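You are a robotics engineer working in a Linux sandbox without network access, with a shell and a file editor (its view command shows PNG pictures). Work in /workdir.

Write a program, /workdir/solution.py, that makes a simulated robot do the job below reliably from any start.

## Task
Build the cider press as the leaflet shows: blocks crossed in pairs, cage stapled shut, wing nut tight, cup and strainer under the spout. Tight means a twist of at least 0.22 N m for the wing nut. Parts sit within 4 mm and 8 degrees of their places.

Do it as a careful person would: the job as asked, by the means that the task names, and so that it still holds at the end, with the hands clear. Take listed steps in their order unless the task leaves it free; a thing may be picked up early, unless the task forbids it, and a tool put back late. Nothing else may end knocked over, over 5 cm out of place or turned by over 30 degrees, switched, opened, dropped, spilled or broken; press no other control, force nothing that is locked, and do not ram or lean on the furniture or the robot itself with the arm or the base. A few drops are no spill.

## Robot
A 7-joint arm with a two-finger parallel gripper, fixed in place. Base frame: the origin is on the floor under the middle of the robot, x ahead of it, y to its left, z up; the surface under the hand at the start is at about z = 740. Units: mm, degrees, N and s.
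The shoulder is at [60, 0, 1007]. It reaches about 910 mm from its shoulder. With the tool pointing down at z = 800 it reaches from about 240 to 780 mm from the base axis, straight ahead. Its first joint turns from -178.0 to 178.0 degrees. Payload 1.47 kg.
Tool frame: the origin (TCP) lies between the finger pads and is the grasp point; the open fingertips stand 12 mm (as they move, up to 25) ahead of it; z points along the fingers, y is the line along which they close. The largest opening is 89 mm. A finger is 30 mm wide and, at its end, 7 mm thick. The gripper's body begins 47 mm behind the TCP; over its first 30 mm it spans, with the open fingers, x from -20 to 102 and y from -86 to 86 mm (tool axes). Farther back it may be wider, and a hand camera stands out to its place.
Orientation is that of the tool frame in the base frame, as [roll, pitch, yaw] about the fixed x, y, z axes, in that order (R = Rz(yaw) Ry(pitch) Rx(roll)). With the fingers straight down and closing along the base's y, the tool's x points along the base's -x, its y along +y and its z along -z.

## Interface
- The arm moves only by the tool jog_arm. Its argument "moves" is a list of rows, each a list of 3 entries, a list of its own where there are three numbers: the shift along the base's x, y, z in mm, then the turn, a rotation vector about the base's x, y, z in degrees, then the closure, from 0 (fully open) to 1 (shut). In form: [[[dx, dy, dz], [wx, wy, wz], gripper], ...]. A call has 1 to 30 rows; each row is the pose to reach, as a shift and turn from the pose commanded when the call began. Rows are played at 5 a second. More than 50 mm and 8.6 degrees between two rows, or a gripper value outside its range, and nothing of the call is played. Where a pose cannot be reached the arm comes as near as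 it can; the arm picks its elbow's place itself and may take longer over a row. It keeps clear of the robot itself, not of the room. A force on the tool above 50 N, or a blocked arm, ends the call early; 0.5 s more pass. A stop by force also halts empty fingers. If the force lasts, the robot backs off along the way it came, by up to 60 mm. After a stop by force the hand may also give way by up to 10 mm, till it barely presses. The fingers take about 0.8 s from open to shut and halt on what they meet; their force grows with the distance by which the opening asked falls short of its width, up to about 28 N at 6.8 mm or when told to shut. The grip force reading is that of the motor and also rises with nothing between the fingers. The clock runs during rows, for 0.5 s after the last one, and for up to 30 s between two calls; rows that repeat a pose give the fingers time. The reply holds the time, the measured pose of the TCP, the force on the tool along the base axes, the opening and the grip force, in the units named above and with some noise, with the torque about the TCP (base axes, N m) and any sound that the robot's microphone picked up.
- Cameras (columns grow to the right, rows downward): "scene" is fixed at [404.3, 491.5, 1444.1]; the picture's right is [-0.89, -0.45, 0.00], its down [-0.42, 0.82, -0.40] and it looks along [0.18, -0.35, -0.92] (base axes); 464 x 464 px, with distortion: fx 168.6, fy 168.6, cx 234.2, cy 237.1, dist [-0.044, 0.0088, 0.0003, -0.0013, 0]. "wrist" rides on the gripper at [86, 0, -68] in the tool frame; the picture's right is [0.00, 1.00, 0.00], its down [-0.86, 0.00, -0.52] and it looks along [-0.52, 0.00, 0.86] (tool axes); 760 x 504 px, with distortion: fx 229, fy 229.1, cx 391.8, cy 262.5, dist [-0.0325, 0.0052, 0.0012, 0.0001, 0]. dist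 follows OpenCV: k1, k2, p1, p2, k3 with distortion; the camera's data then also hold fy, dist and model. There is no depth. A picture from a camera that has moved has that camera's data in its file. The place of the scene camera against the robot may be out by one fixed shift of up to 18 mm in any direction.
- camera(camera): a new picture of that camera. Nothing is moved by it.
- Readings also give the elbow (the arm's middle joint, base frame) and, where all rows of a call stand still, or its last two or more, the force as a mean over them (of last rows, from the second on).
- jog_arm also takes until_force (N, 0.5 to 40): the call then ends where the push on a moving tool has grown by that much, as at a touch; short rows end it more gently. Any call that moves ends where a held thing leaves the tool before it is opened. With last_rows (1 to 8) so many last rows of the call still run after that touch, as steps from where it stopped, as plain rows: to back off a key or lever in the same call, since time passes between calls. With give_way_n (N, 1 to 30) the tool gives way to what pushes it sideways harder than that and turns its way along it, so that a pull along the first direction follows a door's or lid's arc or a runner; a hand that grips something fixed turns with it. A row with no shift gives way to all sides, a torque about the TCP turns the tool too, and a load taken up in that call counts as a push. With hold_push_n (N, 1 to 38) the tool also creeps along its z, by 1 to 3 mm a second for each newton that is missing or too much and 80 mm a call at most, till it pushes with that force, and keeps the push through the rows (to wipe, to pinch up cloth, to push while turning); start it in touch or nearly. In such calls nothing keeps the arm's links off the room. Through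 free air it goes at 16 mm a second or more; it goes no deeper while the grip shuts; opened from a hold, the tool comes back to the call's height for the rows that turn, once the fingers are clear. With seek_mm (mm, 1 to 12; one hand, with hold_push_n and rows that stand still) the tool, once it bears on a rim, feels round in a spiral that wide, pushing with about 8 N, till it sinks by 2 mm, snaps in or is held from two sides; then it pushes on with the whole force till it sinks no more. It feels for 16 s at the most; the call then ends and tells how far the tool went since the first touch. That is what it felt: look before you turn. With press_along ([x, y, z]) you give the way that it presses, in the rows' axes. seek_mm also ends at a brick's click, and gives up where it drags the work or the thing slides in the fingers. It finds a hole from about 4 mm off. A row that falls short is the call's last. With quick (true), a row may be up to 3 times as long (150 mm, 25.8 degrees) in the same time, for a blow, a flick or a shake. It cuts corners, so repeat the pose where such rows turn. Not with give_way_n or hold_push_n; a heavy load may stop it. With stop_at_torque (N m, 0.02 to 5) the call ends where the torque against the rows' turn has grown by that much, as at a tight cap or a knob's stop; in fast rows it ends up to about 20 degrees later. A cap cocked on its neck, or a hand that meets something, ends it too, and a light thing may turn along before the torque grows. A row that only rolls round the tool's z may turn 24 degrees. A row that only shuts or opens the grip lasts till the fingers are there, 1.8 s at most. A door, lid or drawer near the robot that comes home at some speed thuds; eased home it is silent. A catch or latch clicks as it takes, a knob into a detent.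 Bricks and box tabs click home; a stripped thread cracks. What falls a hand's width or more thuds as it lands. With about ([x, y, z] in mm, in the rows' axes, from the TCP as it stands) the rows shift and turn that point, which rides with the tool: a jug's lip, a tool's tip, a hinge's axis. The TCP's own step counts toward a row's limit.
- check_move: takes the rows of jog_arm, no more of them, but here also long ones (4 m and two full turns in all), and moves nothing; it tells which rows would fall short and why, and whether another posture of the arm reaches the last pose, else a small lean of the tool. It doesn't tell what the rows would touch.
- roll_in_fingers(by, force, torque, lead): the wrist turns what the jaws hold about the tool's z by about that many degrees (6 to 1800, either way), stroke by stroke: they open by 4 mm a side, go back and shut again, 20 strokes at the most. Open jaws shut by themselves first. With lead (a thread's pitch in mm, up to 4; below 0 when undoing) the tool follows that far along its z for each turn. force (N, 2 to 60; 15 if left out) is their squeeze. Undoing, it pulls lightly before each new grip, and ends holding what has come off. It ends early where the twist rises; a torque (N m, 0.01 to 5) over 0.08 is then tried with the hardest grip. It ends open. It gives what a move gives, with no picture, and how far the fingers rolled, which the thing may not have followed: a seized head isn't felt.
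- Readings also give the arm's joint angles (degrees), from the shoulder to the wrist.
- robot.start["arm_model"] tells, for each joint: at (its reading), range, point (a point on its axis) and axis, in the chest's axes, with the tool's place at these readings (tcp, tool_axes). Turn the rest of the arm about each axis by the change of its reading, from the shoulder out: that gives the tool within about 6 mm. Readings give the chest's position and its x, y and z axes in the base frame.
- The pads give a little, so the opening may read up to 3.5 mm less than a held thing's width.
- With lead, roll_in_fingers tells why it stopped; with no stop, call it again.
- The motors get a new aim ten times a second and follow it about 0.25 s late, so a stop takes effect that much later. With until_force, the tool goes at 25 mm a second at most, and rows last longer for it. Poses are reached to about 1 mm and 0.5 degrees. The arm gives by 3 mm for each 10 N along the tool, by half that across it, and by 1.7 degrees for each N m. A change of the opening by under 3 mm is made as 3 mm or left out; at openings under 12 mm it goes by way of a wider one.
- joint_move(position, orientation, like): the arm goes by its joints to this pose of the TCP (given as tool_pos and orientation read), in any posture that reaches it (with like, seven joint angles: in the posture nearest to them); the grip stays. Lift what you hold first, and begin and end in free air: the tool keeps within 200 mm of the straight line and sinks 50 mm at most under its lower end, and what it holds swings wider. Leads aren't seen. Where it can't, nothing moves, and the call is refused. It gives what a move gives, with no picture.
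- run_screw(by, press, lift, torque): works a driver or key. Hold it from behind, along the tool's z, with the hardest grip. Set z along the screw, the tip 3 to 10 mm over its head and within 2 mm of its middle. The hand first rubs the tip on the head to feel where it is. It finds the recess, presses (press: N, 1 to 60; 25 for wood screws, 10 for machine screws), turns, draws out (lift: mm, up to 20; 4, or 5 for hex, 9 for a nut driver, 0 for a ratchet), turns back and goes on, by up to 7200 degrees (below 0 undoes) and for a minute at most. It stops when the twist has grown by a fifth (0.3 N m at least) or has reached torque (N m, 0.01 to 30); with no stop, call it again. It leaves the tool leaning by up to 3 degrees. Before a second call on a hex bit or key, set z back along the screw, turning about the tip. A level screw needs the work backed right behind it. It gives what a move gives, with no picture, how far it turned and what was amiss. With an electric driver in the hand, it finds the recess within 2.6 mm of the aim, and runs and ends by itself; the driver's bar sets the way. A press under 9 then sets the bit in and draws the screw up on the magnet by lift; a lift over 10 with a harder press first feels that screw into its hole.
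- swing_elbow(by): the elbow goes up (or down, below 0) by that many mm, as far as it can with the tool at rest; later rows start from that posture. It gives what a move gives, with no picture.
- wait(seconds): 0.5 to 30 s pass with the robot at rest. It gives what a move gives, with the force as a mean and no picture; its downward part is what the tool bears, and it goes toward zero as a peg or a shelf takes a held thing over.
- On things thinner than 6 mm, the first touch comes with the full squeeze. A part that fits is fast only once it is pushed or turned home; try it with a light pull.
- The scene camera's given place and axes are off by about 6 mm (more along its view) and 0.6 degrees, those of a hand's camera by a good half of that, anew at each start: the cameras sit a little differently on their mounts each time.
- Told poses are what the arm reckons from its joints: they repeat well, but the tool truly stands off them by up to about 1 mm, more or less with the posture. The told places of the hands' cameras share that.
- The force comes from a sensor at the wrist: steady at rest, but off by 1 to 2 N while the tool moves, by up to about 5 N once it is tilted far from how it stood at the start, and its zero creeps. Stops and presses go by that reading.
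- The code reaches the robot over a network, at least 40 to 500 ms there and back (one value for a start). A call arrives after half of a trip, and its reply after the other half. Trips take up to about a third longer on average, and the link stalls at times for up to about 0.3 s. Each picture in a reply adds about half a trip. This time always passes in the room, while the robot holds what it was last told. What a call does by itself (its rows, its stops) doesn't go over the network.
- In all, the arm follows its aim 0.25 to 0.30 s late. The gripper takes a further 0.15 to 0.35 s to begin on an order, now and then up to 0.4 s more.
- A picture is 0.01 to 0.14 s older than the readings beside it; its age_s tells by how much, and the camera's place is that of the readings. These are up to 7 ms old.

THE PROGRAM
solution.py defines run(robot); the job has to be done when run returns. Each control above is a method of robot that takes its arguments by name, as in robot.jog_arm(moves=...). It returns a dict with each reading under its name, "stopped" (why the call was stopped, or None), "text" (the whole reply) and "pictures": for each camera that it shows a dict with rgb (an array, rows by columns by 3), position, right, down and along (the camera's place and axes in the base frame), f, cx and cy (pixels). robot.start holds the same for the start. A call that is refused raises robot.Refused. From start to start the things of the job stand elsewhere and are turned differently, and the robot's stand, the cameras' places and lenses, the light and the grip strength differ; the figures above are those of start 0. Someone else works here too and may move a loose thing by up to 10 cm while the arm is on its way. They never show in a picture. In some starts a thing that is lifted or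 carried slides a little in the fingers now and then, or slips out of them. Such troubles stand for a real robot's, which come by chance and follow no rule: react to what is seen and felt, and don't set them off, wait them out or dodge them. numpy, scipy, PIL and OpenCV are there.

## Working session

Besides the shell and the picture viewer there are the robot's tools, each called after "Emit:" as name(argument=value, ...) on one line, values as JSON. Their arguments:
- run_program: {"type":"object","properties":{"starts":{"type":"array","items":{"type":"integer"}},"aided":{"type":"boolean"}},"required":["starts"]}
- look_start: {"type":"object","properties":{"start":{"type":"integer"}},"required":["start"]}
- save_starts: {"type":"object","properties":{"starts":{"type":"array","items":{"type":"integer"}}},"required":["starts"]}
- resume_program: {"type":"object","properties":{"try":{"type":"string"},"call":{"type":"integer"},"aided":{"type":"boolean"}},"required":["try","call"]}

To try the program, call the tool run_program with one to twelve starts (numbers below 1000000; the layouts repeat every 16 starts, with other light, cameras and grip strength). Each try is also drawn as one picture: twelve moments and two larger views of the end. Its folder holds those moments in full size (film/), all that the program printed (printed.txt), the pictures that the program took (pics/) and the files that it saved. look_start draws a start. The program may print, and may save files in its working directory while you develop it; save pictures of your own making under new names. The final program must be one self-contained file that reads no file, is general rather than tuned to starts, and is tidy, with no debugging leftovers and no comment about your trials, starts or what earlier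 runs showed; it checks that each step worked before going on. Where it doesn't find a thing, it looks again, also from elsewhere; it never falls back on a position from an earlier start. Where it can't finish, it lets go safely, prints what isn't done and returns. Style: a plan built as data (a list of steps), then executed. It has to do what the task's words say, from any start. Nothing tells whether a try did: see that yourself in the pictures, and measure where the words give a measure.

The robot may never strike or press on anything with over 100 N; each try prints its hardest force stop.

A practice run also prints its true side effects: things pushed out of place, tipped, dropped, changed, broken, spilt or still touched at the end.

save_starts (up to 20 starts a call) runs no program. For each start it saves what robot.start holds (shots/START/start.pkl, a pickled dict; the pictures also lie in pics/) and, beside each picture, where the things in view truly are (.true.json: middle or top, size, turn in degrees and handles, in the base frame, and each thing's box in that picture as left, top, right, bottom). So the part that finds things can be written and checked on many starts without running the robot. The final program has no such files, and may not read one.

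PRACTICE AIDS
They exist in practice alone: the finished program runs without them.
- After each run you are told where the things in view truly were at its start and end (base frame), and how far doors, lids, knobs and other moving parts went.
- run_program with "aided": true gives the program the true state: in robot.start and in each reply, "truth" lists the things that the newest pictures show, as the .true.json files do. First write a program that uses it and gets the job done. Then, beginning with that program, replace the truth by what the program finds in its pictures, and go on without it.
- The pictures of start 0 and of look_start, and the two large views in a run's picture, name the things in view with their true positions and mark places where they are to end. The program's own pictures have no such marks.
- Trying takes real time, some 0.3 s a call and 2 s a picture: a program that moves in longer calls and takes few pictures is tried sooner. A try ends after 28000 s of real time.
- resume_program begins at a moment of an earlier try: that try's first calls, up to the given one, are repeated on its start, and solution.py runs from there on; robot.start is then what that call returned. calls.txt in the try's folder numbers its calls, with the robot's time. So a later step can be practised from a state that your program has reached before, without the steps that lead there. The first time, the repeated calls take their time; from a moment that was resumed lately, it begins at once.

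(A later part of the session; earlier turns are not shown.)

```bash
cd /workdir; cat src/50_plan.py src/55_steps.py
```

```text
# ------------------------------------------------------------ planning moves

SAFE_HEIGHT = TABLE + SPINDLE_TOP + 65      # what swings across the table keeps above this
CARRY_HEIGHT = TABLE + 42                   # a load is carried no higher than this, where nothing stands in its way


@dataclass(eq=False)
class Place:
    """Where a thing is to go.

    supports: the things that fix the place; find: gives its pose from theirs.
    period: the turn about the vertical that leaves the thing as good as before.
    approach: offsets, in the place's axes, by which the thing comes in.
    drop: how far above the place it is let go; slack: how far short of that a touch may stop it.
    """
    supports: list
    find: object
    period: float
    approach: tuple = ((0, 0, STANDOFF),)
    drop: float = 0.0
    slack: float = 6.0
    lying: np.ndarray = field(default_factory=shift)
    most_lean: float = 90.0

    @classmethod
    def on_table(cls, spot, period, lying, drop):
        return cls([], lambda: spot, period, drop=drop, slack=np.inf, lying=inverse(lying))

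    def pose(self, angle):
        return self.find() @ turn(z=angle) @ inverse(self.lying)

    def offsets(self):
        return tuple(self.find()[:3, :3] @ offset for offset in self.approach)

    def way_out(self):
        return tuple(offset + self.drop * UP for offset in self.offsets()) if self.supports else ()

    def way(self, angle, grip):
        """The tool's poses by which it brings a thing here, last the one in which it lets go."""
        contact = moved(self.pose(angle) @ grip.pose, self.drop * UP)
        return along_fingers(contact) if grip.axial and not self.supports else way_to(contact, self.offsets())


@dataclass(eq=False)
class Visit:
    """The tool's way down to a thing or a place, its climb from there to a safe height, and the posture up there."""
    way: list
    angle: float = 0.0
    cost: float = np.inf
    climb: list = None
    posture: np.ndarray = None


@dataclass(eq=False)
class Transfer:
    grip: Grip
    take: Visit
    put: Visit
    place: Place

    @property
    def cost(self):
        return self.grip.cost + self.take.cost + self.put.cost


def angles_of(period):
    return np.arange(0.0, 360.0, period or 30.0)


def way_to(contact, offsets):
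    return [moved(contact, offset) for offset in offsets] + [contact]


def along_fingers(contact):
    return way_to(contact, [-1.5 * STANDOFF * contact[:3, 2]])


def empty_handed(way):
    """A way without its shifts along the closing line, so that open jaws keep clear of what lies between them."""
    contact, closing = way[-1], way[-1][:3, 1]
    offsets = [pose[:3, 3] - contact[:3, 3] for pose in way[:-1]]
    return way_to(contact, [offset - closing * (offset @ closing) for offset in offsets])


def ways_to_grip(pose, grip, way_out):
    """The tool comes by the way out of a tight place; else straight down or, if it leans far, along its fingers."""
    contact = spun(pose @ grip.pose, grip.skew, apply(pose, grip.point))
    if grip.axial:
        return [along_fingers(contact)]
    if way_out or contact[2, 2] < -0.85:
        return [way_to(contact, way_out or [STANDOFF * UP])]
    return [way_to(contact, [STANDOFF * UP]), along_fingers(contact)]


def penalty(room, least, ample):
    return np.inf if room < least else 4 * (max(ample - room, 0) / (ample - least)) ** 2


def first_few(grips, least, cost, limit, count=5):
    """The first few grips, by their least cost, whose whole cost is under a limit."""
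    grips = [grip for grip in sorted(grips, key=least) if least(grip) < limit]
    return list(islice((grip for grip in grips if grip.cost + cost(grip) < min(limit, least(grip) + 6)), count))


class Relief:
    """The heights that points have to keep to pass over things, with the wider a berth the less sure their places."""
    CELL, COUNT = 8.0, 400

    def __init__(self, things):
        self.heights = np.full((self.COUNT, self.COUNT), CARRY_HEIGHT, np.float32)
        for thing in things:
            points, tops = apply(thing.pose, thing.kind.shape.skin), np.zeros_like(self.heights)
            np.maximum.at(tops, self.cells(points), points[:, 2] + 20)
            berth = 3 if thing.built else 5 if thing.sure else 13
            disc = cv2.getStructuringElement(cv2.MORPH_ELLIPSE, (2 * berth + 1,) * 2)
            self.heights = np.maximum(self.heights, cv2.dilate(tops, disc))

    def cells(self, points):
        return tuple(np.clip((points[:, :2] / self.CELL + self.COUNT / 2).astype(int), 0, self.COUNT - 1).T)

    def lift(self, points):
        """How far these points have to be raised together."""
        return (self.heights[self.cells(points)] - points[:, 2]).max()


class Planner:
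    """Chooses grips and ways that the arm can follow without touching anything."""

    def __init__(self, joints, scene, fixed_camera):
        self.joints, self.scene, self.fixed_camera = joints, scene, np.array(fixed_camera, float)
        self.pedestal = Shape().drum(80, -300, 90), shift(*joints.shoulder)

    # ways

    def hand_cost(self, pose, gap, bodies):
        pads, rest = (apply(pose, points) for points in hand_skin(gap))
        if pads[:, 2].min() < TABLE + 1:
            return np.inf
        return max(penalty(min(clearance(rest, bodies, 12), rest[:, 2].min() - TABLE), 3, 12),
                   penalty(clearance(pads, bodies, 4), 1, 4))

    def arm_cost(self, postures, bodies):
        links = self.joints.links(postures).reshape(-1, 3)
        return (self.joints.strain(postures).max() + penalty(clearance(links, bodies, 90), 55, 90)
                + penalty(np.linalg.norm(links - self.fixed_camera, axis=1).min(), 115, 170))

    def allows(self, poses, near, gap, bodies):
        """Whether the arm, in postures near these, can take its hand through these poses."""
        postures, reached = self.joints.solve(poses, np.broadcast_to(near, (len(poses), 7)))
        return (reached.all() and self.arm_cost(postures, bodies) < np.inf
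                and all(self.hand_cost(pose, gap, bodies) < np.inf for pose in poses))

    def climbs(self, near, hang):
        """Ways from a pose up to a safe height: straight up for a part of it, then drawn in toward the shoulder."""
        wrist, rise = near[:3, 3] - WRIST * near[:3, 2] - self.joints.shoulder, SAFE_HEIGHT + hang - near[2, 3]
        out, reach, rise = unit(wrist * (1, 1, 0)), np.linalg.norm(wrist[:2]), max(rise, 0) * UP
        radii = sorted({np.clip(reach, *span) for span in ((240, 540), (310, 450), (310, 360))}, reverse=True)
        if reach > 600:     # hardly farther in than keeps the arm's stretch the same
            radii.append(np.sqrt(wrist @ wrist - (wrist + rise)[2] ** 2) - 20)
        for radius in radii:
            for share in (0.25, 0.0, 0.6) if radius != reach else (0.0,):
                yield [near, moved(near, share * rise), moved(near, rise + out * (radius - reach))]

    def complete(self, visit, posture, thing, grip, gap):
        """Gives a visit its start on high and its whole cost; the cost is infinite where it can't be made."""
        bodies = self.scene.bodies(thing) + [self.pedestal]
        load = apply(inverse(grip.pose), thing.kind.shape.corners)
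        contact, near, low = visit.way[-1], visit.way[0], 0.0
        visit.cost = np.inf
        for pose in [near, *steps_to(near, visit.way[1], 20, 90), *visit.way[2:]][::-1]:
            low = max(low, self.hand_cost(pose, gap, bodies))
            if low == np.inf:
                return visit
        for climb in self.climbs(near, max(25.0, contact[2, 3] - apply(contact, load)[:, 2].min())):
            poses = [pose for leg in zip(climb, climb[1:]) for pose in steps_to(*leg, 45, 90)]
            postures, reached = self.joints.solve([contact, near, *poses], [posture] * (len(poses) + 2))
            total, high = low + self.arm_cost(postures, bodies) if reached.all() else np.inf, 0.0
            for pose in poses[:-1]:
                if total + high < visit.cost:
                    high = max(high, self.hand_cost(pose, gap, bodies) - low,
                               penalty(clearance(apply(pose, load), bodies, 15), 3, 15))
            if total + high < visit.cost:
                visit.cost, visit.climb, visit.posture = total + high, climb[1:], postures[-1]
            if visit.cost < low + self.joints.strain(posture[None])[0] + 1:
                break
        return visit

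    def way_up(self, pose, posture, thing, grip):
        """The climb to a safe height from a pose in the open."""
        visit = self.complete(Visit([pose, pose]), posture, thing, grip, grip.width)
        return visit.climb or [moved(pose, max(SAFE_HEIGHT + 70 - pose[2, 3], 0) * UP)]

    def track(self, ends, bulge):
        """Poses a stride apart between two postures, by the joints but bent away from the shoulder, and rough postures."""
        postures = np.linspace(*ends, 300)
        poses = self.joints.forward(postures)[0]
        outward = unit(poses[:, :2, 3] - self.joints.shoulder[:2])
        poses[:, :2, 3] += bulge * outward * np.sin(np.linspace(0, np.pi, len(poses)))[:, None]
        lengths = np.linalg.norm(np.diff(poses[:, :2, 3], axis=0), axis=1)
        angles = Rotation.from_matrix(poses[1:, :3, :3] @ poses[:-1, :3, :3].transpose(0, 2, 1)).magnitude()
        strides = np.cumsum(np.maximum(lengths / 22, np.degrees(angles) / 5.5)).astype(int)
        chosen = [0, *np.nonzero(np.diff(strides))[0] + 1, -1]
        return poses[chosen], postures[chosen]

    def lift_track(self, poses, postures, needs, bodies):
        """Raises a track in place, by gentle slopes, to the heights that it needs and till the arm's links pass too."""
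        slopes = 30 * np.maximum(np.abs(np.arange(len(poses)) - np.arange(len(poses))[:, None]) - 1, 0)
        for _ in range(8):
            poses[:, 2, 3] = (needs - slopes).max(1)
            postures[:], reached = self.joints.solve(poses, postures)
            close = np.array([clearance(links, bodies, 70) < 70 for links in self.joints.links(postures)])
            if not (close.any() and reached.all()):
                break
            needs[close] = poses[close, 2, 3] + 25

    def route(self, start, posture, visit, thing, grip):
        """Poses that carry a load low and over the table, up to one straight above a visit's way; none if there are none."""
        end, best, least = visit.way[0], [], np.inf
        ends = self.joints.solve([start, end], [posture, visit.posture])[0]
        bodies, load = self.scene.bodies(thing) + [self.pedestal], apply(inverse(grip.pose), thing.kind.shape.skin)
        relief = Relief(other for other in self.scene.things if other is not thing and other.kind is not WALL)
        points = np.vstack([load, *hand_skin(grip.width)])

        def risk(heights):
            middles = poses[:, :3, 3] + poses[:, :3, :3] @ load.mean(0)
            return np.sum(heights - TABLE + 300 * ~self.scene.on_table(middles, 40))

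        for bulge in (0, -60, 60, -130, 130, 220):
            poses, postures = self.track(ends, bulge)
            needs = poses[:, 2, 3] + [relief.lift(apply(pose, points)) for pose in poses]
            needs[[0, -1]] = np.maximum(needs[[0, -1]], (start[2, 3], end[2, 3]))
            if risk(needs) < least:
                self.lift_track(poses, postures, needs, bodies)
                rise, fall = steps_to(start, poses[0], 20, 90), steps_to(poses[-1], end, 20, 90)[:-1]
                near = np.vstack([postures[[0] * len(rise)], postures[1:], postures[[-1] * len(fall)]])
                if (risk(poses[:, 2, 3]) < least and self.allows([*rise, *poses[1:], *fall], near, grip.width, bodies)
                        and all(clearance(apply(pose, load), bodies, 2) >= 2 for pose in rise + fall)):
                    best, least = [*rise, *poses[1:]], risk(poses[:, 2, 3])
        return best

    # grips

    def offers(self, grips, angles, ways_of):
        """For each grip the visits whose last pose the arm reaches, with their postures, the easiest first."""
        ways = [(grip, angle, way) for grip in grips for angle in angles for way in ways_of(grip, angle)]
        offers = {grip: [] for grip in grips}
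        if ways:
            postures, reached = self.joints.solve([way[-1] for _, _, way in ways])
            strains = self.joints.strain(postures)
            for index in np.argsort(strains, kind="stable"):
                grip, angle, way = ways[index]
                if reached[index]:
                    offers[grip].append((Visit(way, angle, strains[index]), postures[index]))
        return offers

    def best_visit(self, offers, thing, grip, gap):
        best = Visit([])
        for visit, posture in offers:
            if visit.cost + 0.3 < best.cost:
                best = min(best, self.complete(visit, posture, thing, grip, gap), key=lambda visit: visit.cost)
        return best

    def takes(self, thing, pose, grips, way_out=()):
        """A function that gives a grip's best visit to a thing, and the least that each grip's may cost."""
        stance = thing.kind.stance_at(pose)
        offers = self.offers(grips, angles_of(stance.period), lambda grip, angle: ways_to_grip(
            pose @ inverse(stance.pose) @ turn(z=angle) @ stance.pose, grip, way_out))
        return (lru_cache(None)(lambda grip: self.best_visit(offers[grip], thing, grip, grip.opening)),
                {grip: found[0][0].cost if found else np.inf for grip, found in offers.items()})

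    def puts(self, thing, place, grips):
        """The same for visits to a place."""
        offers = self.offers(grips, angles_of(place.period), lambda grip, angle: [place.way(angle, grip)])
        for found in offers.values():
            if found and -found[0][0].way[-1][2, 2] < np.cos(np.radians(place.most_lean)):
                found.clear()
        return (lru_cache(None)(lambda grip: self.best_visit(offers[grip], thing, grip, grip.release)),
                {grip: found[0][0].cost if found else np.inf for grip, found in offers.items()})

    @staticmethod
    def cheapest(takes, puts, place, limit=np.inf):
        """The cheapest transfer by one grip, or None if there is none under the limit."""
        (take, take_least), (put, put_least), best = takes, puts, None
        least = {grip: grip.cost + take_least[grip] + put_least[grip] for grip in take_least if grip in put_least}
        for grip in sorted(least, key=least.get):
            if least[grip] >= limit:
                break
            if grip.cost + take_least[grip] + put(grip).cost < limit:
                transfer = Transfer(grip, take(grip), put(grip), place)
                if transfer.cost < limit:
                    best, limit = transfer, transfer.cost
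        return best

    def free_spots(self, thing):
        """The roomiest spots within easy reach, amid the things on the table."""
        bodies, shape = self.scene.bodies(thing), thing.kind.shape
        spots = np.vstack([arc(radius, count=73) for radius in (380, 450, 520, 590)]) + self.joints.shoulder[:2]
        spots = at_height(spots, TABLE)
        spots = spots[self.scene.on_table(spots, 110)]
        room = np.array([clearance(spot + np.outer((5, 50, 100), UP), bodies, 160) for spot in spots])
        merit = room - np.linalg.norm(spots - thing.pose[:3, 3], axis=1) / 10
        chosen = []
        for index in np.argsort(-merit):
            if room[index] > np.linalg.norm(shape.half[:2]) + 15 and all(
                    np.linalg.norm(spots[index] - spot) > 90 for spot in chosen):
                chosen.append(spots[index])
        return [shift(*spot) for spot in chosen[:4]]

    def free_places(self, thing):
        """Places on the table for a thing as it stands or, if it has toppled, in its next stance."""
        stance = thing.stance
        return [Place.on_table(spot, 0, (stance.then or stance).pose, stance.drop) for spot in self.free_spots(thing)]

    def transfer(self, thing, places):
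        """The next transfer that brings a thing toward one of these places: straight there, or to a better spot."""
        stance = thing.stance
        grips = [grip for grip in stance.grips if grip not in thing.failed]
        straight = [grip for grip in stance.grips if not grip.skew]
        takes = self.takes(thing, thing.pose, grips, thing.way_out)
        puts = {place: self.puts(thing, place, straight) for place in places}

        def onward(takes, limit):
            found = (self.cheapest(takes, puts[place], place, limit) for place in places)
            return min(filter(None, found), key=lambda transfer: transfer.cost, default=None)

        best = onward(takes, np.inf)
        limit = best.cost - 7 if best else np.inf
        first_grips = first_few(grips, lambda grip: grip.cost + takes[1][grip], lambda grip: takes[0](grip).cost, limit)
        from_above = [grip for grip in straight if (stance.pose @ grip.pose)[2, 2] < -0.5]
        last_grips = [grip for put, least in puts.values() for grip in
                      first_few(from_above, lambda grip: grip.cost + least[grip], lambda grip: put(grip).cost, limit)]
        for spot in self.free_spots(thing) if first_grips and last_grips else []:
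            for angle in np.arange(0, stance.period or 1, 30):
                place = Place.on_table(spot @ turn(z=angle), stance.period, stance.pose, stance.drop)
                second = onward(self.takes(thing, place.pose(0), list(dict.fromkeys(last_grips))), limit)
                first = second and self.cheapest(takes, self.puts(thing, place, first_grips), place, limit - second.cost)
                if first:
                    best, limit = first, first.cost + second.cost
        return best

    def set_down(self, thing, grip):
        """A transfer of what is in the hand to a free spot: level if that can be, else as it hangs from an upright tool."""
        hanging = thing.kind.shape.laid(tool_down(0) @ inverse(grip.pose))
        fall = max(1.0, tip_of(grip.width) + 3 - (hanging @ grip.pose)[2, 3])
        for (lying, drop), spot in product(((thing.kind.stances[0].pose, 0), (hanging, fall)), self.free_spots(thing)):
            place = Place.on_table(spot, 0, lying, drop)
            visit = self.puts(thing, place, [grip])[0](grip)
            if visit.cost < np.inf:
                return Transfer(grip, visit, visit, place)
        return None


# ------------------------------------------------------------------ the plan

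@dataclass(eq=False)
class Step:
    """One part and its place in the press's frame. Offsets of the approach are in the part's own axes."""
    name: str
    kind: Kind
    pose: np.ndarray
    period: float
    approach: tuple = ()
    action: str = "install"


def over_spindle(height):
    return ((0, 0, SPINDLE_TOP + 14 - height),)


PLAN = [
    Step("look round", PRESS, shift(), 360, action="prepare"),
    Step("drain disc", DISC, shift(z=FLOOR), 0, over_spindle(FLOOR)),
    *(Step(f"half-moon board {number}", MOON, turn(z=angle) @ shift(0.5, 0, FLOOR + 10), 360, ((4, 0, 35), (4, 0, 3)))
      for number, angle in ((1, 180), (2, 0))),
    *(Step(f"block {2 * layer + number}", BLOCK, turn(z=90 * layer) @ shift(0, y, FLOOR + 36 + 20 * layer), 180, ((0, 0, 28),))
      for layer in range(3) for number, y in ((1, 28), (2, -28))),
    *(Step(f"cage half {number}", CAGE, turn(z=angle) @ shift(z=FLOOR), 360, ((75, 0, 35), (5, 0, 35), (5, 0, 3), (0, 0, 3)))
      for number, angle in ((1, 180), (2, 0))),
    *(Step(f"staple {number}", STAPLE, shift(0, y, FLOOR + LUG_TOP), 180, ((0, 0, LEG + 12),))
      for number, y in ((1, LUG_Y), (2, -LUG_Y))),
    Step("pressure plate", PLATE, shift(z=FLOOR + 96), 0, over_spindle(FLOOR + 96)),
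    Step("washer", WASHER, shift(z=FLOOR + 114), 0, over_spindle(FLOOR + 114)),
    Step("wing nut", NUT, shift(z=NUT_START), 0, over_spindle(NUT_START)),
    Step("wing nut tight", NUT, shift(z=NUT_SEAT), 0, action="tighten"),
    Step("cup", CUP, shift(CUP_X, 0, BOARD), 360, ((32, 0, 40), (32, 0, 12), (2, 0, 12), (2, 0, 2))),
    Step("strainer", STRAINER, shift(CUP_X, 0, BOARD + 47), 0, ((32, 0, 30), (32, 0, 12), (0, 0, 12))),
]
```

```bash
cd /workdir; cat src/60_build.py
```

```text
# ------------------------------------------------------------- doing the job

SEEN = 0.4          # the least support at which a close view bears a thing out
TIGHT = 0.4         # N m
MOST_TRIES = 20     # transfers and setbacks in one step
NUDGES = ((0, 0), (0, 0), (-2, 0), (2, 0), (0, 1.6), (0, -1.6), (-4, 0), (4, 0))    # across and along the closing line
SWEEPS = ((0, 0.8), (-15, 0.8), (15, 0.68), (-7, 0.8), (7, 0.68), (-22, 0.8), (22, 0.68))   # turn aside, least merit


def error_of(thing, goal):
    """How far, and by what angle, a thing is off its goal; a round thing may be turned any way."""
    by = thing.middle - apply(goal, thing.kind.shape.middle)
    spin = between(goal, thing.pose)[1]
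    if thing.kind is NUT:       # it may meet the thread a little higher or lower
        by[2] /= 2
    return np.linalg.norm(by), np.linalg.norm(spin if thing.kind.period else spin[:2])


class Builder:
    def __init__(self, robot):
        self.arm, self.scene = Arm(robot), Scene()
        self.planner = Planner(self.arm.joints, self.scene, robot.start["pictures"]["scene"]["position"])
        self.first_view = self.arm.view_of(robot.start["pictures"]["wrist"])
        self.trail = []                     # the tool's way back to a safe height, from the top down
        self.sweeps = cycle(SWEEPS)
        self.press = self.just_seen = None
        self.load, self.slid = None, False  # the thing in the hand, and whether it has slid there
        self.anchor = self.grip = None      # how it has been held since it last slid, and what the last look made of that

    # getting about

    def over(self, heading, radius, lean):
        """A pose at a safe height, by its heading and distance from the shoulder, with the camera outward."""
        return (shift(*self.arm.joints.shoulder[:2]) @ turn(z=heading) @ shift(radius, 0, SAFE_HEIGHT + 35)
                @ tool_down(0, lean))

    def heading_of(self, point):
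        x, y = (point - self.arm.joints.shoulder)[:2]
        return np.degrees(np.arctan2(y, x)), np.hypot(x, y)

    def travel(self, pose, posture=None):
        """Swings at a safe height to a pose up there, if need be by way of poses in easier reach."""
        self.withdraw()
        if self.arm.swing(pose, posture):
            return
        for end in (self.arm.pose, pose):
            self.arm.swing(moved(self.over(self.heading_of(end[:3, 3])[0], 400, 0), 70 * UP))
            if self.arm.swing(pose, posture):
                return
        heading, radius = self.heading_of(pose[:3, 3] - WRIST * pose[:3, 2])
        halt = moved(pose, apply(turn(z=heading), (400 - radius, 0, 20)))
        if not (self.arm.swing(halt) and self.arm.line(pose)):
            raise Setback("the arm finds no way there")

    def descend(self, poses):
        """Goes down by these poses; the last 70 mm slowly, and no farther than to a touch."""
        self.trail = (self.trail or [self.arm.aim]) + poses
        path = [pose for leg in zip([self.arm.aim, *poses], poses) for pose in steps_to(*leg, 5, 1)]
        fast, slow = path[:-14][::-7][::-1], path[-14:] + path[-1:]
        if not (self.arm.follow(fast) and self.arm.follow(slow, until_force=10)):
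            raise Setback("the arm was held up on its way down")

    def withdraw(self):
        """Goes back up to a safe height."""
        if self.trail:
            top, *lower = self.trail
            above = [pose for pose in lower[::-1] if pose[2, 3] > self.arm.pose[2, 3] + 1]
            if not self.arm.line(*above, top, settle=0):
                self.arm.line(moved(self.arm.pose, 30 * UP), top, step=15, settle=0)
            self.trail = []

    # looking

    def look_from(self, poses):
        views = []
        for pose in poses:
            with suppress(Setback):
                self.travel(pose)
                views.append(self.arm.look())
        return views

    def round_press(self, angles):
        """Poses from which the camera faces the tray, by the tool's heading and lean."""
        tray, heading = apply(self.press.pose, FLOOR * UP), self.heading_of(self.press.pose[:3, 3])[0]
        return [shift(*tray) @ tool_down(heading + yaw, lean) @ shift(10, 0, -250) for yaw, lean in angles]

    def calibrate(self, views):
        """Finds, with the help of the things that these views show, where the camera truly sits on the hand."""
        things = [thing for thing in self.scene.things if thing.kind not in (WALL, LEAFLET)]
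        for thing in things:
            thing.pose = level(thing.pose)
        if calibrate(things, views, self.scene.screens) < 0.5:
            raise Setback("the pictures don't agree")
        self.arm.mount = views[0].mount
        self.scene.lay_out(self.press.pose)

    def find_press(self):
        """Finds the press, and gives views of it from all round."""
        self.scene.things.clear()
        views = [self.first_view]
        for heading in (0, 45, -45, 90, -90, None):
            self.scene.search(views[-1:], shift(400, 0, TABLE), (400, 650), [PRESS])
            if self.scene.things or heading is None:
                break
            views += self.look_from([self.over(heading, 400, -12)])
        if not self.scene.things:
            raise Setback("the press is nowhere to be seen")
        self.press = self.scene.things[0]
        self.press.pose[2, 3], self.press.built = TABLE, True
        views = self.look_from(self.round_press(((0, -22), (100, 20), (100, -22), (0, 15), (-100, -22), (-100, 20))))
        if len(views) < 3:
            raise Setback("the arm finds no way round the press")
        self.arm.centre_tool(views)
        self.calibrate(views)
        return views

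    def survey(self):
        """Looks over the whole table for the things whose places aren't known, each time from elsewhere."""
        aside, least = next(self.sweeps)
        ahead = yaw_of(self.press.pose) + 90 + aside
        views = self.look_from([self.over(ahead + side, 500, -28) for side in (-60, -30, 0, 30, 60)]
                               + [self.over(ahead + side, 340, -8) for side in (55, 0, -55)])
        self.scene.search_table(views, least)
        return views

    def prepare(self, step):
        near, wide = self.find_press(), self.survey()
        self.calibrate(near + wide)
        self.scene.search_table(wide)
        for _ in range(2):
            if any(len(self.scene.of(kind)) < kind.count for kind in KINDS):
                self.survey()
        for leaflet in self.scene.of(LEAFLET):
            leaflet.built = True
        return True

    def find_again(self, thing):
        """Makes sure where a thing and its neighbours are now; looks from elsewhere if it has gone."""
        views, self.just_seen = [], thing
        if thing.fallen:
            self.withdraw()
            self.arm.open(OPEN)
        for aside, nearer in ((0, 70), (18, 0), (-18, 140)):
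            heading, radius = self.heading_of(thing.middle)
            pose = self.over(heading + aside, np.clip(radius - nearer, 340, 540), np.interp(radius, (200, 850), (-4, -26)))
            for view in self.look_from([pose]):
                views.append(view)
                self.scene.update(view, thing.middle)
                if thing.sure and self.scene.best_views(thing.kind, thing.pose, [view], thing):
                    return
        self.scene.search(views, shift(*thing.middle[:2], TABLE), (300, 300), [thing.kind])
        if not thing.sure:
            self.survey()
        if not thing.sure:
            thing.fallen = True
            raise Setback(f"the {thing.kind.name} isn't to be found")

    def lose(self, thing):
        """Notes that a thing has left the hand, and may lie in any way somewhere under it."""
        self.load = self.grip = None
        thing.pose, thing.way_out = shift(*self.arm.pose[:2, 3], TABLE), ()
        thing.sure, thing.fallen, thing.falls = False, True, thing.falls + 1

    def refit(self, thing, view, leeway):
        """Fits a thing, which may have been shifted and turned, to a close view. Tells whether the view bears it out."""
        pose, support = locate(thing.kind.shape, thing.pose, view, leeway, self.scene.bodies(thing), thing.kind.period)
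        if support > SEEN:
            thing.pose = pose
        return support > SEEN

    def refit_supports(self, place, view):
        """Brings up to date the things that fix a place."""
        for support in place.supports:
            leeway = (1, 1, 0.5, 0.05, 0.05, 0.2) if support is self.press else (3, 3, 0.7, 0.3, 0.3, 3)
            pose, share = fit(support.kind.shape, support.pose, [view], leeway, self.scene.bodies(support))
            support.pose = pose if share > 0.45 else support.pose

    def refit_load(self):
        """Looks how the thing sits in the hand now; a slide counts if it shows from a little higher too. Gives the view."""
        thing, anchor = self.load, self.anchor
        for second_look in (False, True):
            if second_look:
                self.arm.line(moved(self.arm.aim, 12 * UP), step=5, until_force=8)
            view = self.arm.look()
            thing.pose, slid = locate_held(thing.kind.shape, view.tool @ inverse(anchor.pose), anchor.point, view,
                                           self.scene.bodies(thing))
            self.grip = replace(anchor, pose=inverse(thing.pose) @ view.tool)
            if not slid:
                return view
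        self.anchor, self.slid = self.grip, True
        return view

    def refit_released(self, thing, goal, view, may_catch):
        """Fits a thing that has been let go: as it would settle at its goal or, if it may have caught, as it was held."""
        shape, others = thing.kind.shape, self.scene.bodies(thing)
        by, spin = between(goal @ shift(*shape.middle), thing.pose @ shift(*shape.middle))
        settled = spun(moved(goal, by * (1, 1, 0)), spin[2], apply(goal, shape.middle) + by)
        pose, support = locate(shape, settled, view, (3, 3, 0.5, 0.3, 0.3, 4), others, thing.kind.period, 0.25)
        if may_catch and support < 0.72:
            caught, merit = locate(shape, thing.pose, view, (3, 3, 3, 4, 4, 4), others, thing.kind.period, 0.25)
            if merit > support + 0.12 and apply(caught, shape.middle)[2] > apply(goal, shape.middle)[2] + 1:
                pose, support = caught, merit
        thing.pose = pose
        return support > SEEN

    # carrying

    def grasp(self, thing, grip, way):
        """Goes in along a way, takes hold of a thing and brings it back out."""
        self.arm.rebase()
        inward = empty_handed(way)
        self.arm.line(*inward, step=5, until_force=8)
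        if apart(self.arm.pose, way[-1])[0] > 3:
            self.arm.line(inward[0], step=12, settle=0)
            raise Setback("the fingers met something")
        holding = self.arm.shut(grip.width)
        if thing.kind is BLOCK and thing.falls and abs(self.arm.gap + grip.width - sum(BLOCK_SIDES)) < 0.7:
            quarter = turn(x=90 if grip.width == BLOCK_SIDES[0] else -90)     # it lies on its other side
            thing.pose, holding = thing.pose @ shift(z=10) @ quarter @ shift(z=-10), False
        if not holding:
            self.arm.open(grip.opening if not thing.way_out else grip.release)
            self.arm.line(*inward[-2::-1], step=12, settle=0)
            raise Setback(f"the grip on the {thing.kind.name} failed")
        self.load, self.slid, self.anchor, self.grip = thing, False, grip, grip
        self.arm.line(*way[-2::-1], step=12, settle=0)

    def take(self, thing, transfer):
        grip, visit, place, expected = transfer.grip, transfer.take, transfer.place, thing.pose
        self.travel(visit.climb[-1], visit.posture)
        self.arm.open(grip.opening)
        thing.failed += (grip,)
        self.descend([visit.climb[0], visit.way[0]])
        thing.sure = self.refit(thing, self.arm.look(), (4, 4, 6 if thing.kind is WASHER else 1, 0.5, 0.5, 4))
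        distance, angle = error_of(thing, expected)
        if not thing.sure or distance > 7 or angle > 10:
            thing.failed = thing.failed[:-1] if thing.sure else thing.failed
            thing.fallen = not thing.sure and thing.falls > 0
            raise Setback(f"the {thing.kind.name} isn't where it was seen")
        thing.haunts = (thing.pose, thing.way_out), (place.pose(transfer.put.angle), place.way_out())
        correction = between(visit.way[-1], thing.pose @ inverse(expected) @ visit.way[-1])
        self.grasp(thing, grip, [moved(pose, *correction) for pose in visit.way])
        thing.failed = ()

    def skim(self, route):
        """Follows a low route with the load. Tells whether it came to the end."""
        try:
            for first in range(0, len(route), 15):
                if not self.arm.follow(route[first:first + 15]):
                    return False
                self.arm.raise_elbow()
            return True
        finally:
            self.trail = self.planner.way_up(self.arm.pose, self.arm.angles, self.load, self.grip)[::-1]

    def carry(self, transfer):
        """Brings the load to the start of its way into a place: low over the table if that can be, else high."""
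        visit = transfer.put
        route = self.planner.route(self.arm.aim, self.arm.angles, visit, self.load, self.grip)
        low = bool(route) and self.skim(route)
        if not low:
            self.travel(visit.climb[-1], visit.posture)
        self.trail = visit.climb[::-1]
        self.refit_load()
        near = self.way_in(transfer)[0]
        self.descend([near] if low else [moved(visit.climb[0], *between(visit.way[0], near)), near])

    def way_in(self, transfer):
        """The way to a transfer's place for the thing as it now sits in the hand."""
        thing, grip, place = self.load, self.grip, transfer.place
        way = place.way(transfer.put.angle, grip)
        if self.slid and ((thing.kind is STAPLE and place.supports) or not self.planner.allows(
                way, transfer.put.posture, grip.release, self.scene.bodies(thing))):
            raise Setback(f"the {thing.kind.name} has slid too far in the fingers")
        return way

    def lower(self, transfer):
        """Lowers the load into its place. Where it meets something on the way, lifts it and looks again."""
        slack = transfer.place.slack
        for count, (across, along) in enumerate(NUDGES):
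            if self.slid and count >= 4:
                break
            view = self.refit_load()
            self.refit_supports(transfer.place, view)
            closing = view.tool[:3, 1]
            way = [moved(pose, along * closing + across * np.cross(closing, UP)) for pose in self.way_in(transfer)]
            self.arm.rebase()
            self.arm.line(way[0], step=5)
            self.arm.line(*way[1:], step=5, until_force=8)
            short = between(way[-1], self.arm.pose)[0]
            if np.linalg.norm(short[:2]) < slack / 2 and short[2] < slack:
                return way
            self.arm.line(*(pose for pose in way[::-1] if pose[2, 3] > self.arm.pose[2, 3] - 1), step=10, settle=2)
        raise Setback(f"the {self.load.kind.name} doesn't go into its place")

    def let_go(self, transfer, way):
        """Opens the jaws, backs out and looks where the thing has come to rest, unless it was let fall on the table."""
        thing, grip, place = self.load, self.grip, transfer.place
        thing.pose, thing.way_out = moved(self.arm.pose @ inverse(grip.pose), -place.drop * UP), place.way_out()
        self.just_seen, self.load, self.grip = thing, None, None
        self.arm.open(grip.release)
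        self.arm.line(*empty_handed(way[:-1] + [self.arm.aim])[-2::-1], step=15, settle=2)
        if place.drop and not place.supports:
            thing.haunts = ((thing.pose, ()),)
            return self.lose(thing)
        view = self.arm.look()
        if not self.refit_released(thing, place.pose(transfer.put.angle), view, bool(place.supports)):
            self.lose(thing)
            raise Setback(f"the {thing.kind.name} isn't where it was put")
        self.refit_supports(place, view)

    def put(self, transfer, exact=False):
        """Puts the load in a transfer's place; if that has to be exact, sets it right while it is a little off."""
        thing, place = self.load, transfer.place
        self.carry(transfer)
        for most_distance, most_angle in ((2.2, 5), (2.8, 6), (3.4, 7)):
            self.let_go(transfer, self.lower(transfer))
            distance, angle = error_of(thing, place.pose(transfer.put.angle))
            if not exact or (distance < most_distance and angle < most_angle):
                return self.withdraw()
            if distance > 12 or angle > 15:
                break
            self.grasp(thing, transfer.grip, way_to(thing.pose @ transfer.grip.pose, place.offsets()))
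        raise Setback(f"the {thing.kind.name} is off its place")

    def put_aside(self):
        """Frees the hand of a load that couldn't be put in its place."""
        transfer = self.planner.set_down(self.load, self.grip)
        if not transfer:
            raise Setback(f"there is no room to set the {self.load.kind.name} down")
        self.put(transfer)

    def make_room(self, thing):
        """Moves a loose part away from a thing that it hems in."""
        parts = [other for other in self.scene.things
                 if other is not thing and other.kind.grips and other.sure and not other.built]
        gaps = {other: clearance(apply(other.pose, other.kind.shape.skin), [thing.body], 90) for other in parts}
        for other in sorted(parts, key=gaps.get):
            transfer = gaps[other] < 90 and self.planner.transfer(other, self.planner.free_places(other))
            if transfer:
                self.take(other, transfer)
                return self.put(transfer)

    def retire(self):
        """Leaves the hand empty and clear of the work. A load that is left is lowered till it touches, and let go."""
        if self.load:
            top = self.arm.pose
            with suppress(Slip):
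                self.arm.line(moved(top, (TABLE - top[2, 3]) * UP), step=5, until_force=6)
            self.arm.open(self.grip.release)
            self.arm.line(top)
        self.withdraw()

    # the steps

    def place_of(self, step):
        if step.kind is STAPLE:
            halves = [half for half in self.scene.of(CAGE) if half.built]

            def between_lugs():
                nominal = self.press.pose @ step.pose
                lugs = np.vstack([apply(half.pose, LUGS) for half in halves])
                a, b = lugs[np.argsort(np.linalg.norm(lugs - nominal[:3, 3], axis=1))[:2]]
                x, y, _ = (b - a) @ nominal[:3, :3]
                return shift(*(a + b) / 2) @ turn(z=yaw_of(nominal) + np.degrees(np.arctan(y / x)))
            return Place(halves, between_lugs, step.period, step.approach, slack=12, lying=LYING)
        if step.kind is STRAINER:
            cup = self.scene.of(CUP)[0]
            return Place([cup], lambda: shift(*cup.pose[:3, 3] + 47 * UP) @ turn(z=yaw_of(self.press.pose)), 0, step.approach)
        return Place([self.press], lambda: self.press.pose @ step.pose, step.period, step.approach,
                     most_lean=15 if step.kind is NUT else 90)

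    def places_for(self, thing, goal):
        """Where a thing may go next: upright if it has toppled, a lying staple into its rest, or else to its goal."""
        if thing.stance.then:
            return self.planner.free_places(thing)
        if thing.kind is STAPLE and thing.pose[2, 2] > 0.7:
            rest = self.choose(REST)
            return [Place([rest], lambda x=x: level(rest.pose) @ shift(x, 0, REST_TOP) @ turn(z=90), 180,
                          ((0, 0, LEG - 2),), drop=14, lying=LYING, most_lean=58) for x in (24, -24)]
        return [goal]

    def choose(self, kind):
        """The loose thing of a kind to go for: one that has been set down near its place or has fallen, else the handiest."""
        if all(thing.built for thing in self.scene.of(kind)):
            self.survey()
        loose = [thing for thing in self.scene.of(kind) if not thing.built]
        if not loose:
            raise Setback(f"no {kind.name} is to be found")
        return min(loose, key=lambda thing: (not thing.way_out, thing.setbacks // 3, not thing.falls,
                                             abs(self.heading_of(thing.middle)[1] - 480)))

    def install(self, step):
        """Makes one transfer toward a part's place. Tells whether the part is now there."""
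        for thing in self.scene.things:
            if thing.fallen:
                self.find_again(thing)
        thing, goal = self.choose(step.kind), self.place_of(step)
        try:
            if step.kind is STAPLE and thing.pose[2, 2] > 0.7:
                self.find_again(self.choose(REST))
            if thing is not self.just_seen or not thing.sure:
                self.find_again(thing)
            self.just_seen = None
            transfer = self.planner.transfer(thing, self.places_for(thing, goal))
            if not transfer:
                if not thing.failed:
                    self.make_room(thing)
                thing.failed = ()
                raise Setback(f"there is no safe grip on the {thing.kind.name}")
            self.take(thing, transfer)
            self.put(transfer, exact=transfer.place is goal)
        except Setback:
            thing.setbacks += 1
            raise
        thing.built = transfer.place is goal
        return thing.built

    def hub_grip(self, nut, heading):
        """The upright tool's pose on the nut's hub, across its wings, from which a clockwise stroke can start."""
        yaw = heading - 45 + (yaw_of(nut.pose) - heading + 45) % 180
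        return shift(*self.press.pose[:2, 3], nut.pose[2, 3]) @ turn(z=yaw) @ NUT.grips[0].pose

    def tighten(self, step):
        """Turns the nut down by half turns, and then by small steps until the twist is enough."""
        nut, heading = self.scene.of(NUT)[0], self.heading_of(self.press.pose[:3, 3])[0]
        seat, idle = apply(self.press.pose, step.pose[:3, 3])[2], []
        start = self.hub_grip(nut, heading)
        self.travel(moved(start, (SAFE_HEIGHT + 25 - start[2, 3]) * UP))
        self.arm.open(76)
        self.descend([moved(start, 30 * UP)])
        for _ in range(20):
            if not self.refit(nut, self.arm.look(), (1, 1, 3, 2, 2, 4)):
                raise Setback("the wing nut isn't seen on the spindle")
            start, left = self.hub_grip(nut, heading), nut.pose[2, 3] - seat
            self.arm.rebase()
            self.arm.roll(wrap(yaw_of(start) - heading) - wrap(yaw_of(self.arm.aim) - heading), 22)
            self.arm.line(start, step=5, until_force=10)
            idle.append(self.arm.twist)
            if not self.arm.shut(NUT.grips[0].width):
                self.arm.open(76)
                raise Setback("the grip on the wing nut failed")
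            self.arm.least_gap = -np.inf
            stroke = wrap(yaw_of(start) - heading) + 95
            free = self.arm.roll(-stroke, 22 if left > 3 else 10, -PITCH * stroke / 360, stop_at_torque=0.15)
            tight = not free and self.wring(np.mean(idle))
            nut.pose = level(self.arm.pose @ inverse(NUT.grips[0].pose))
            self.arm.open(76)
            if tight:
                self.refit(nut, self.arm.look(), (1, 1, 3, 2, 2, 4))
                self.withdraw()
                print(f"the wing nut is tight, {nut.pose[2, 3] - seat:.1f} mm from the height that the leaflet gives it")
                return True
        raise Setback("the wing nut doesn't come tight")

    def wring(self, idle):
        """Turns on by small steps, through the hub's slip in the jaws, and tells whether the twist has come to be enough."""
        for _ in range(18):
            self.arm.roll(-3.5, 2)
            if self.arm.twist - idle > TIGHT:
                return True
        return False

    def do(self, step):
        """Carries a step out, and mends what goes wrong on the way. Tells whether it is done."""
        for _ in range(MOST_TRIES):
            try:
                if self.load:
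                    self.put_aside()
                elif getattr(self, step.action)(step):
                    return True
            except Setback as setback:
                print(f"{step.name}: {setback}")
                if isinstance(setback, Slip):
                    self.lose(self.load)
        return False


def run(robot):
    builder = Builder(robot)
    left = list(dropwhile(builder.do, PLAN))
    builder.retire()
    print("not done: " + ", ".join(step.name for step in left) if left else "the cider press is built")
```

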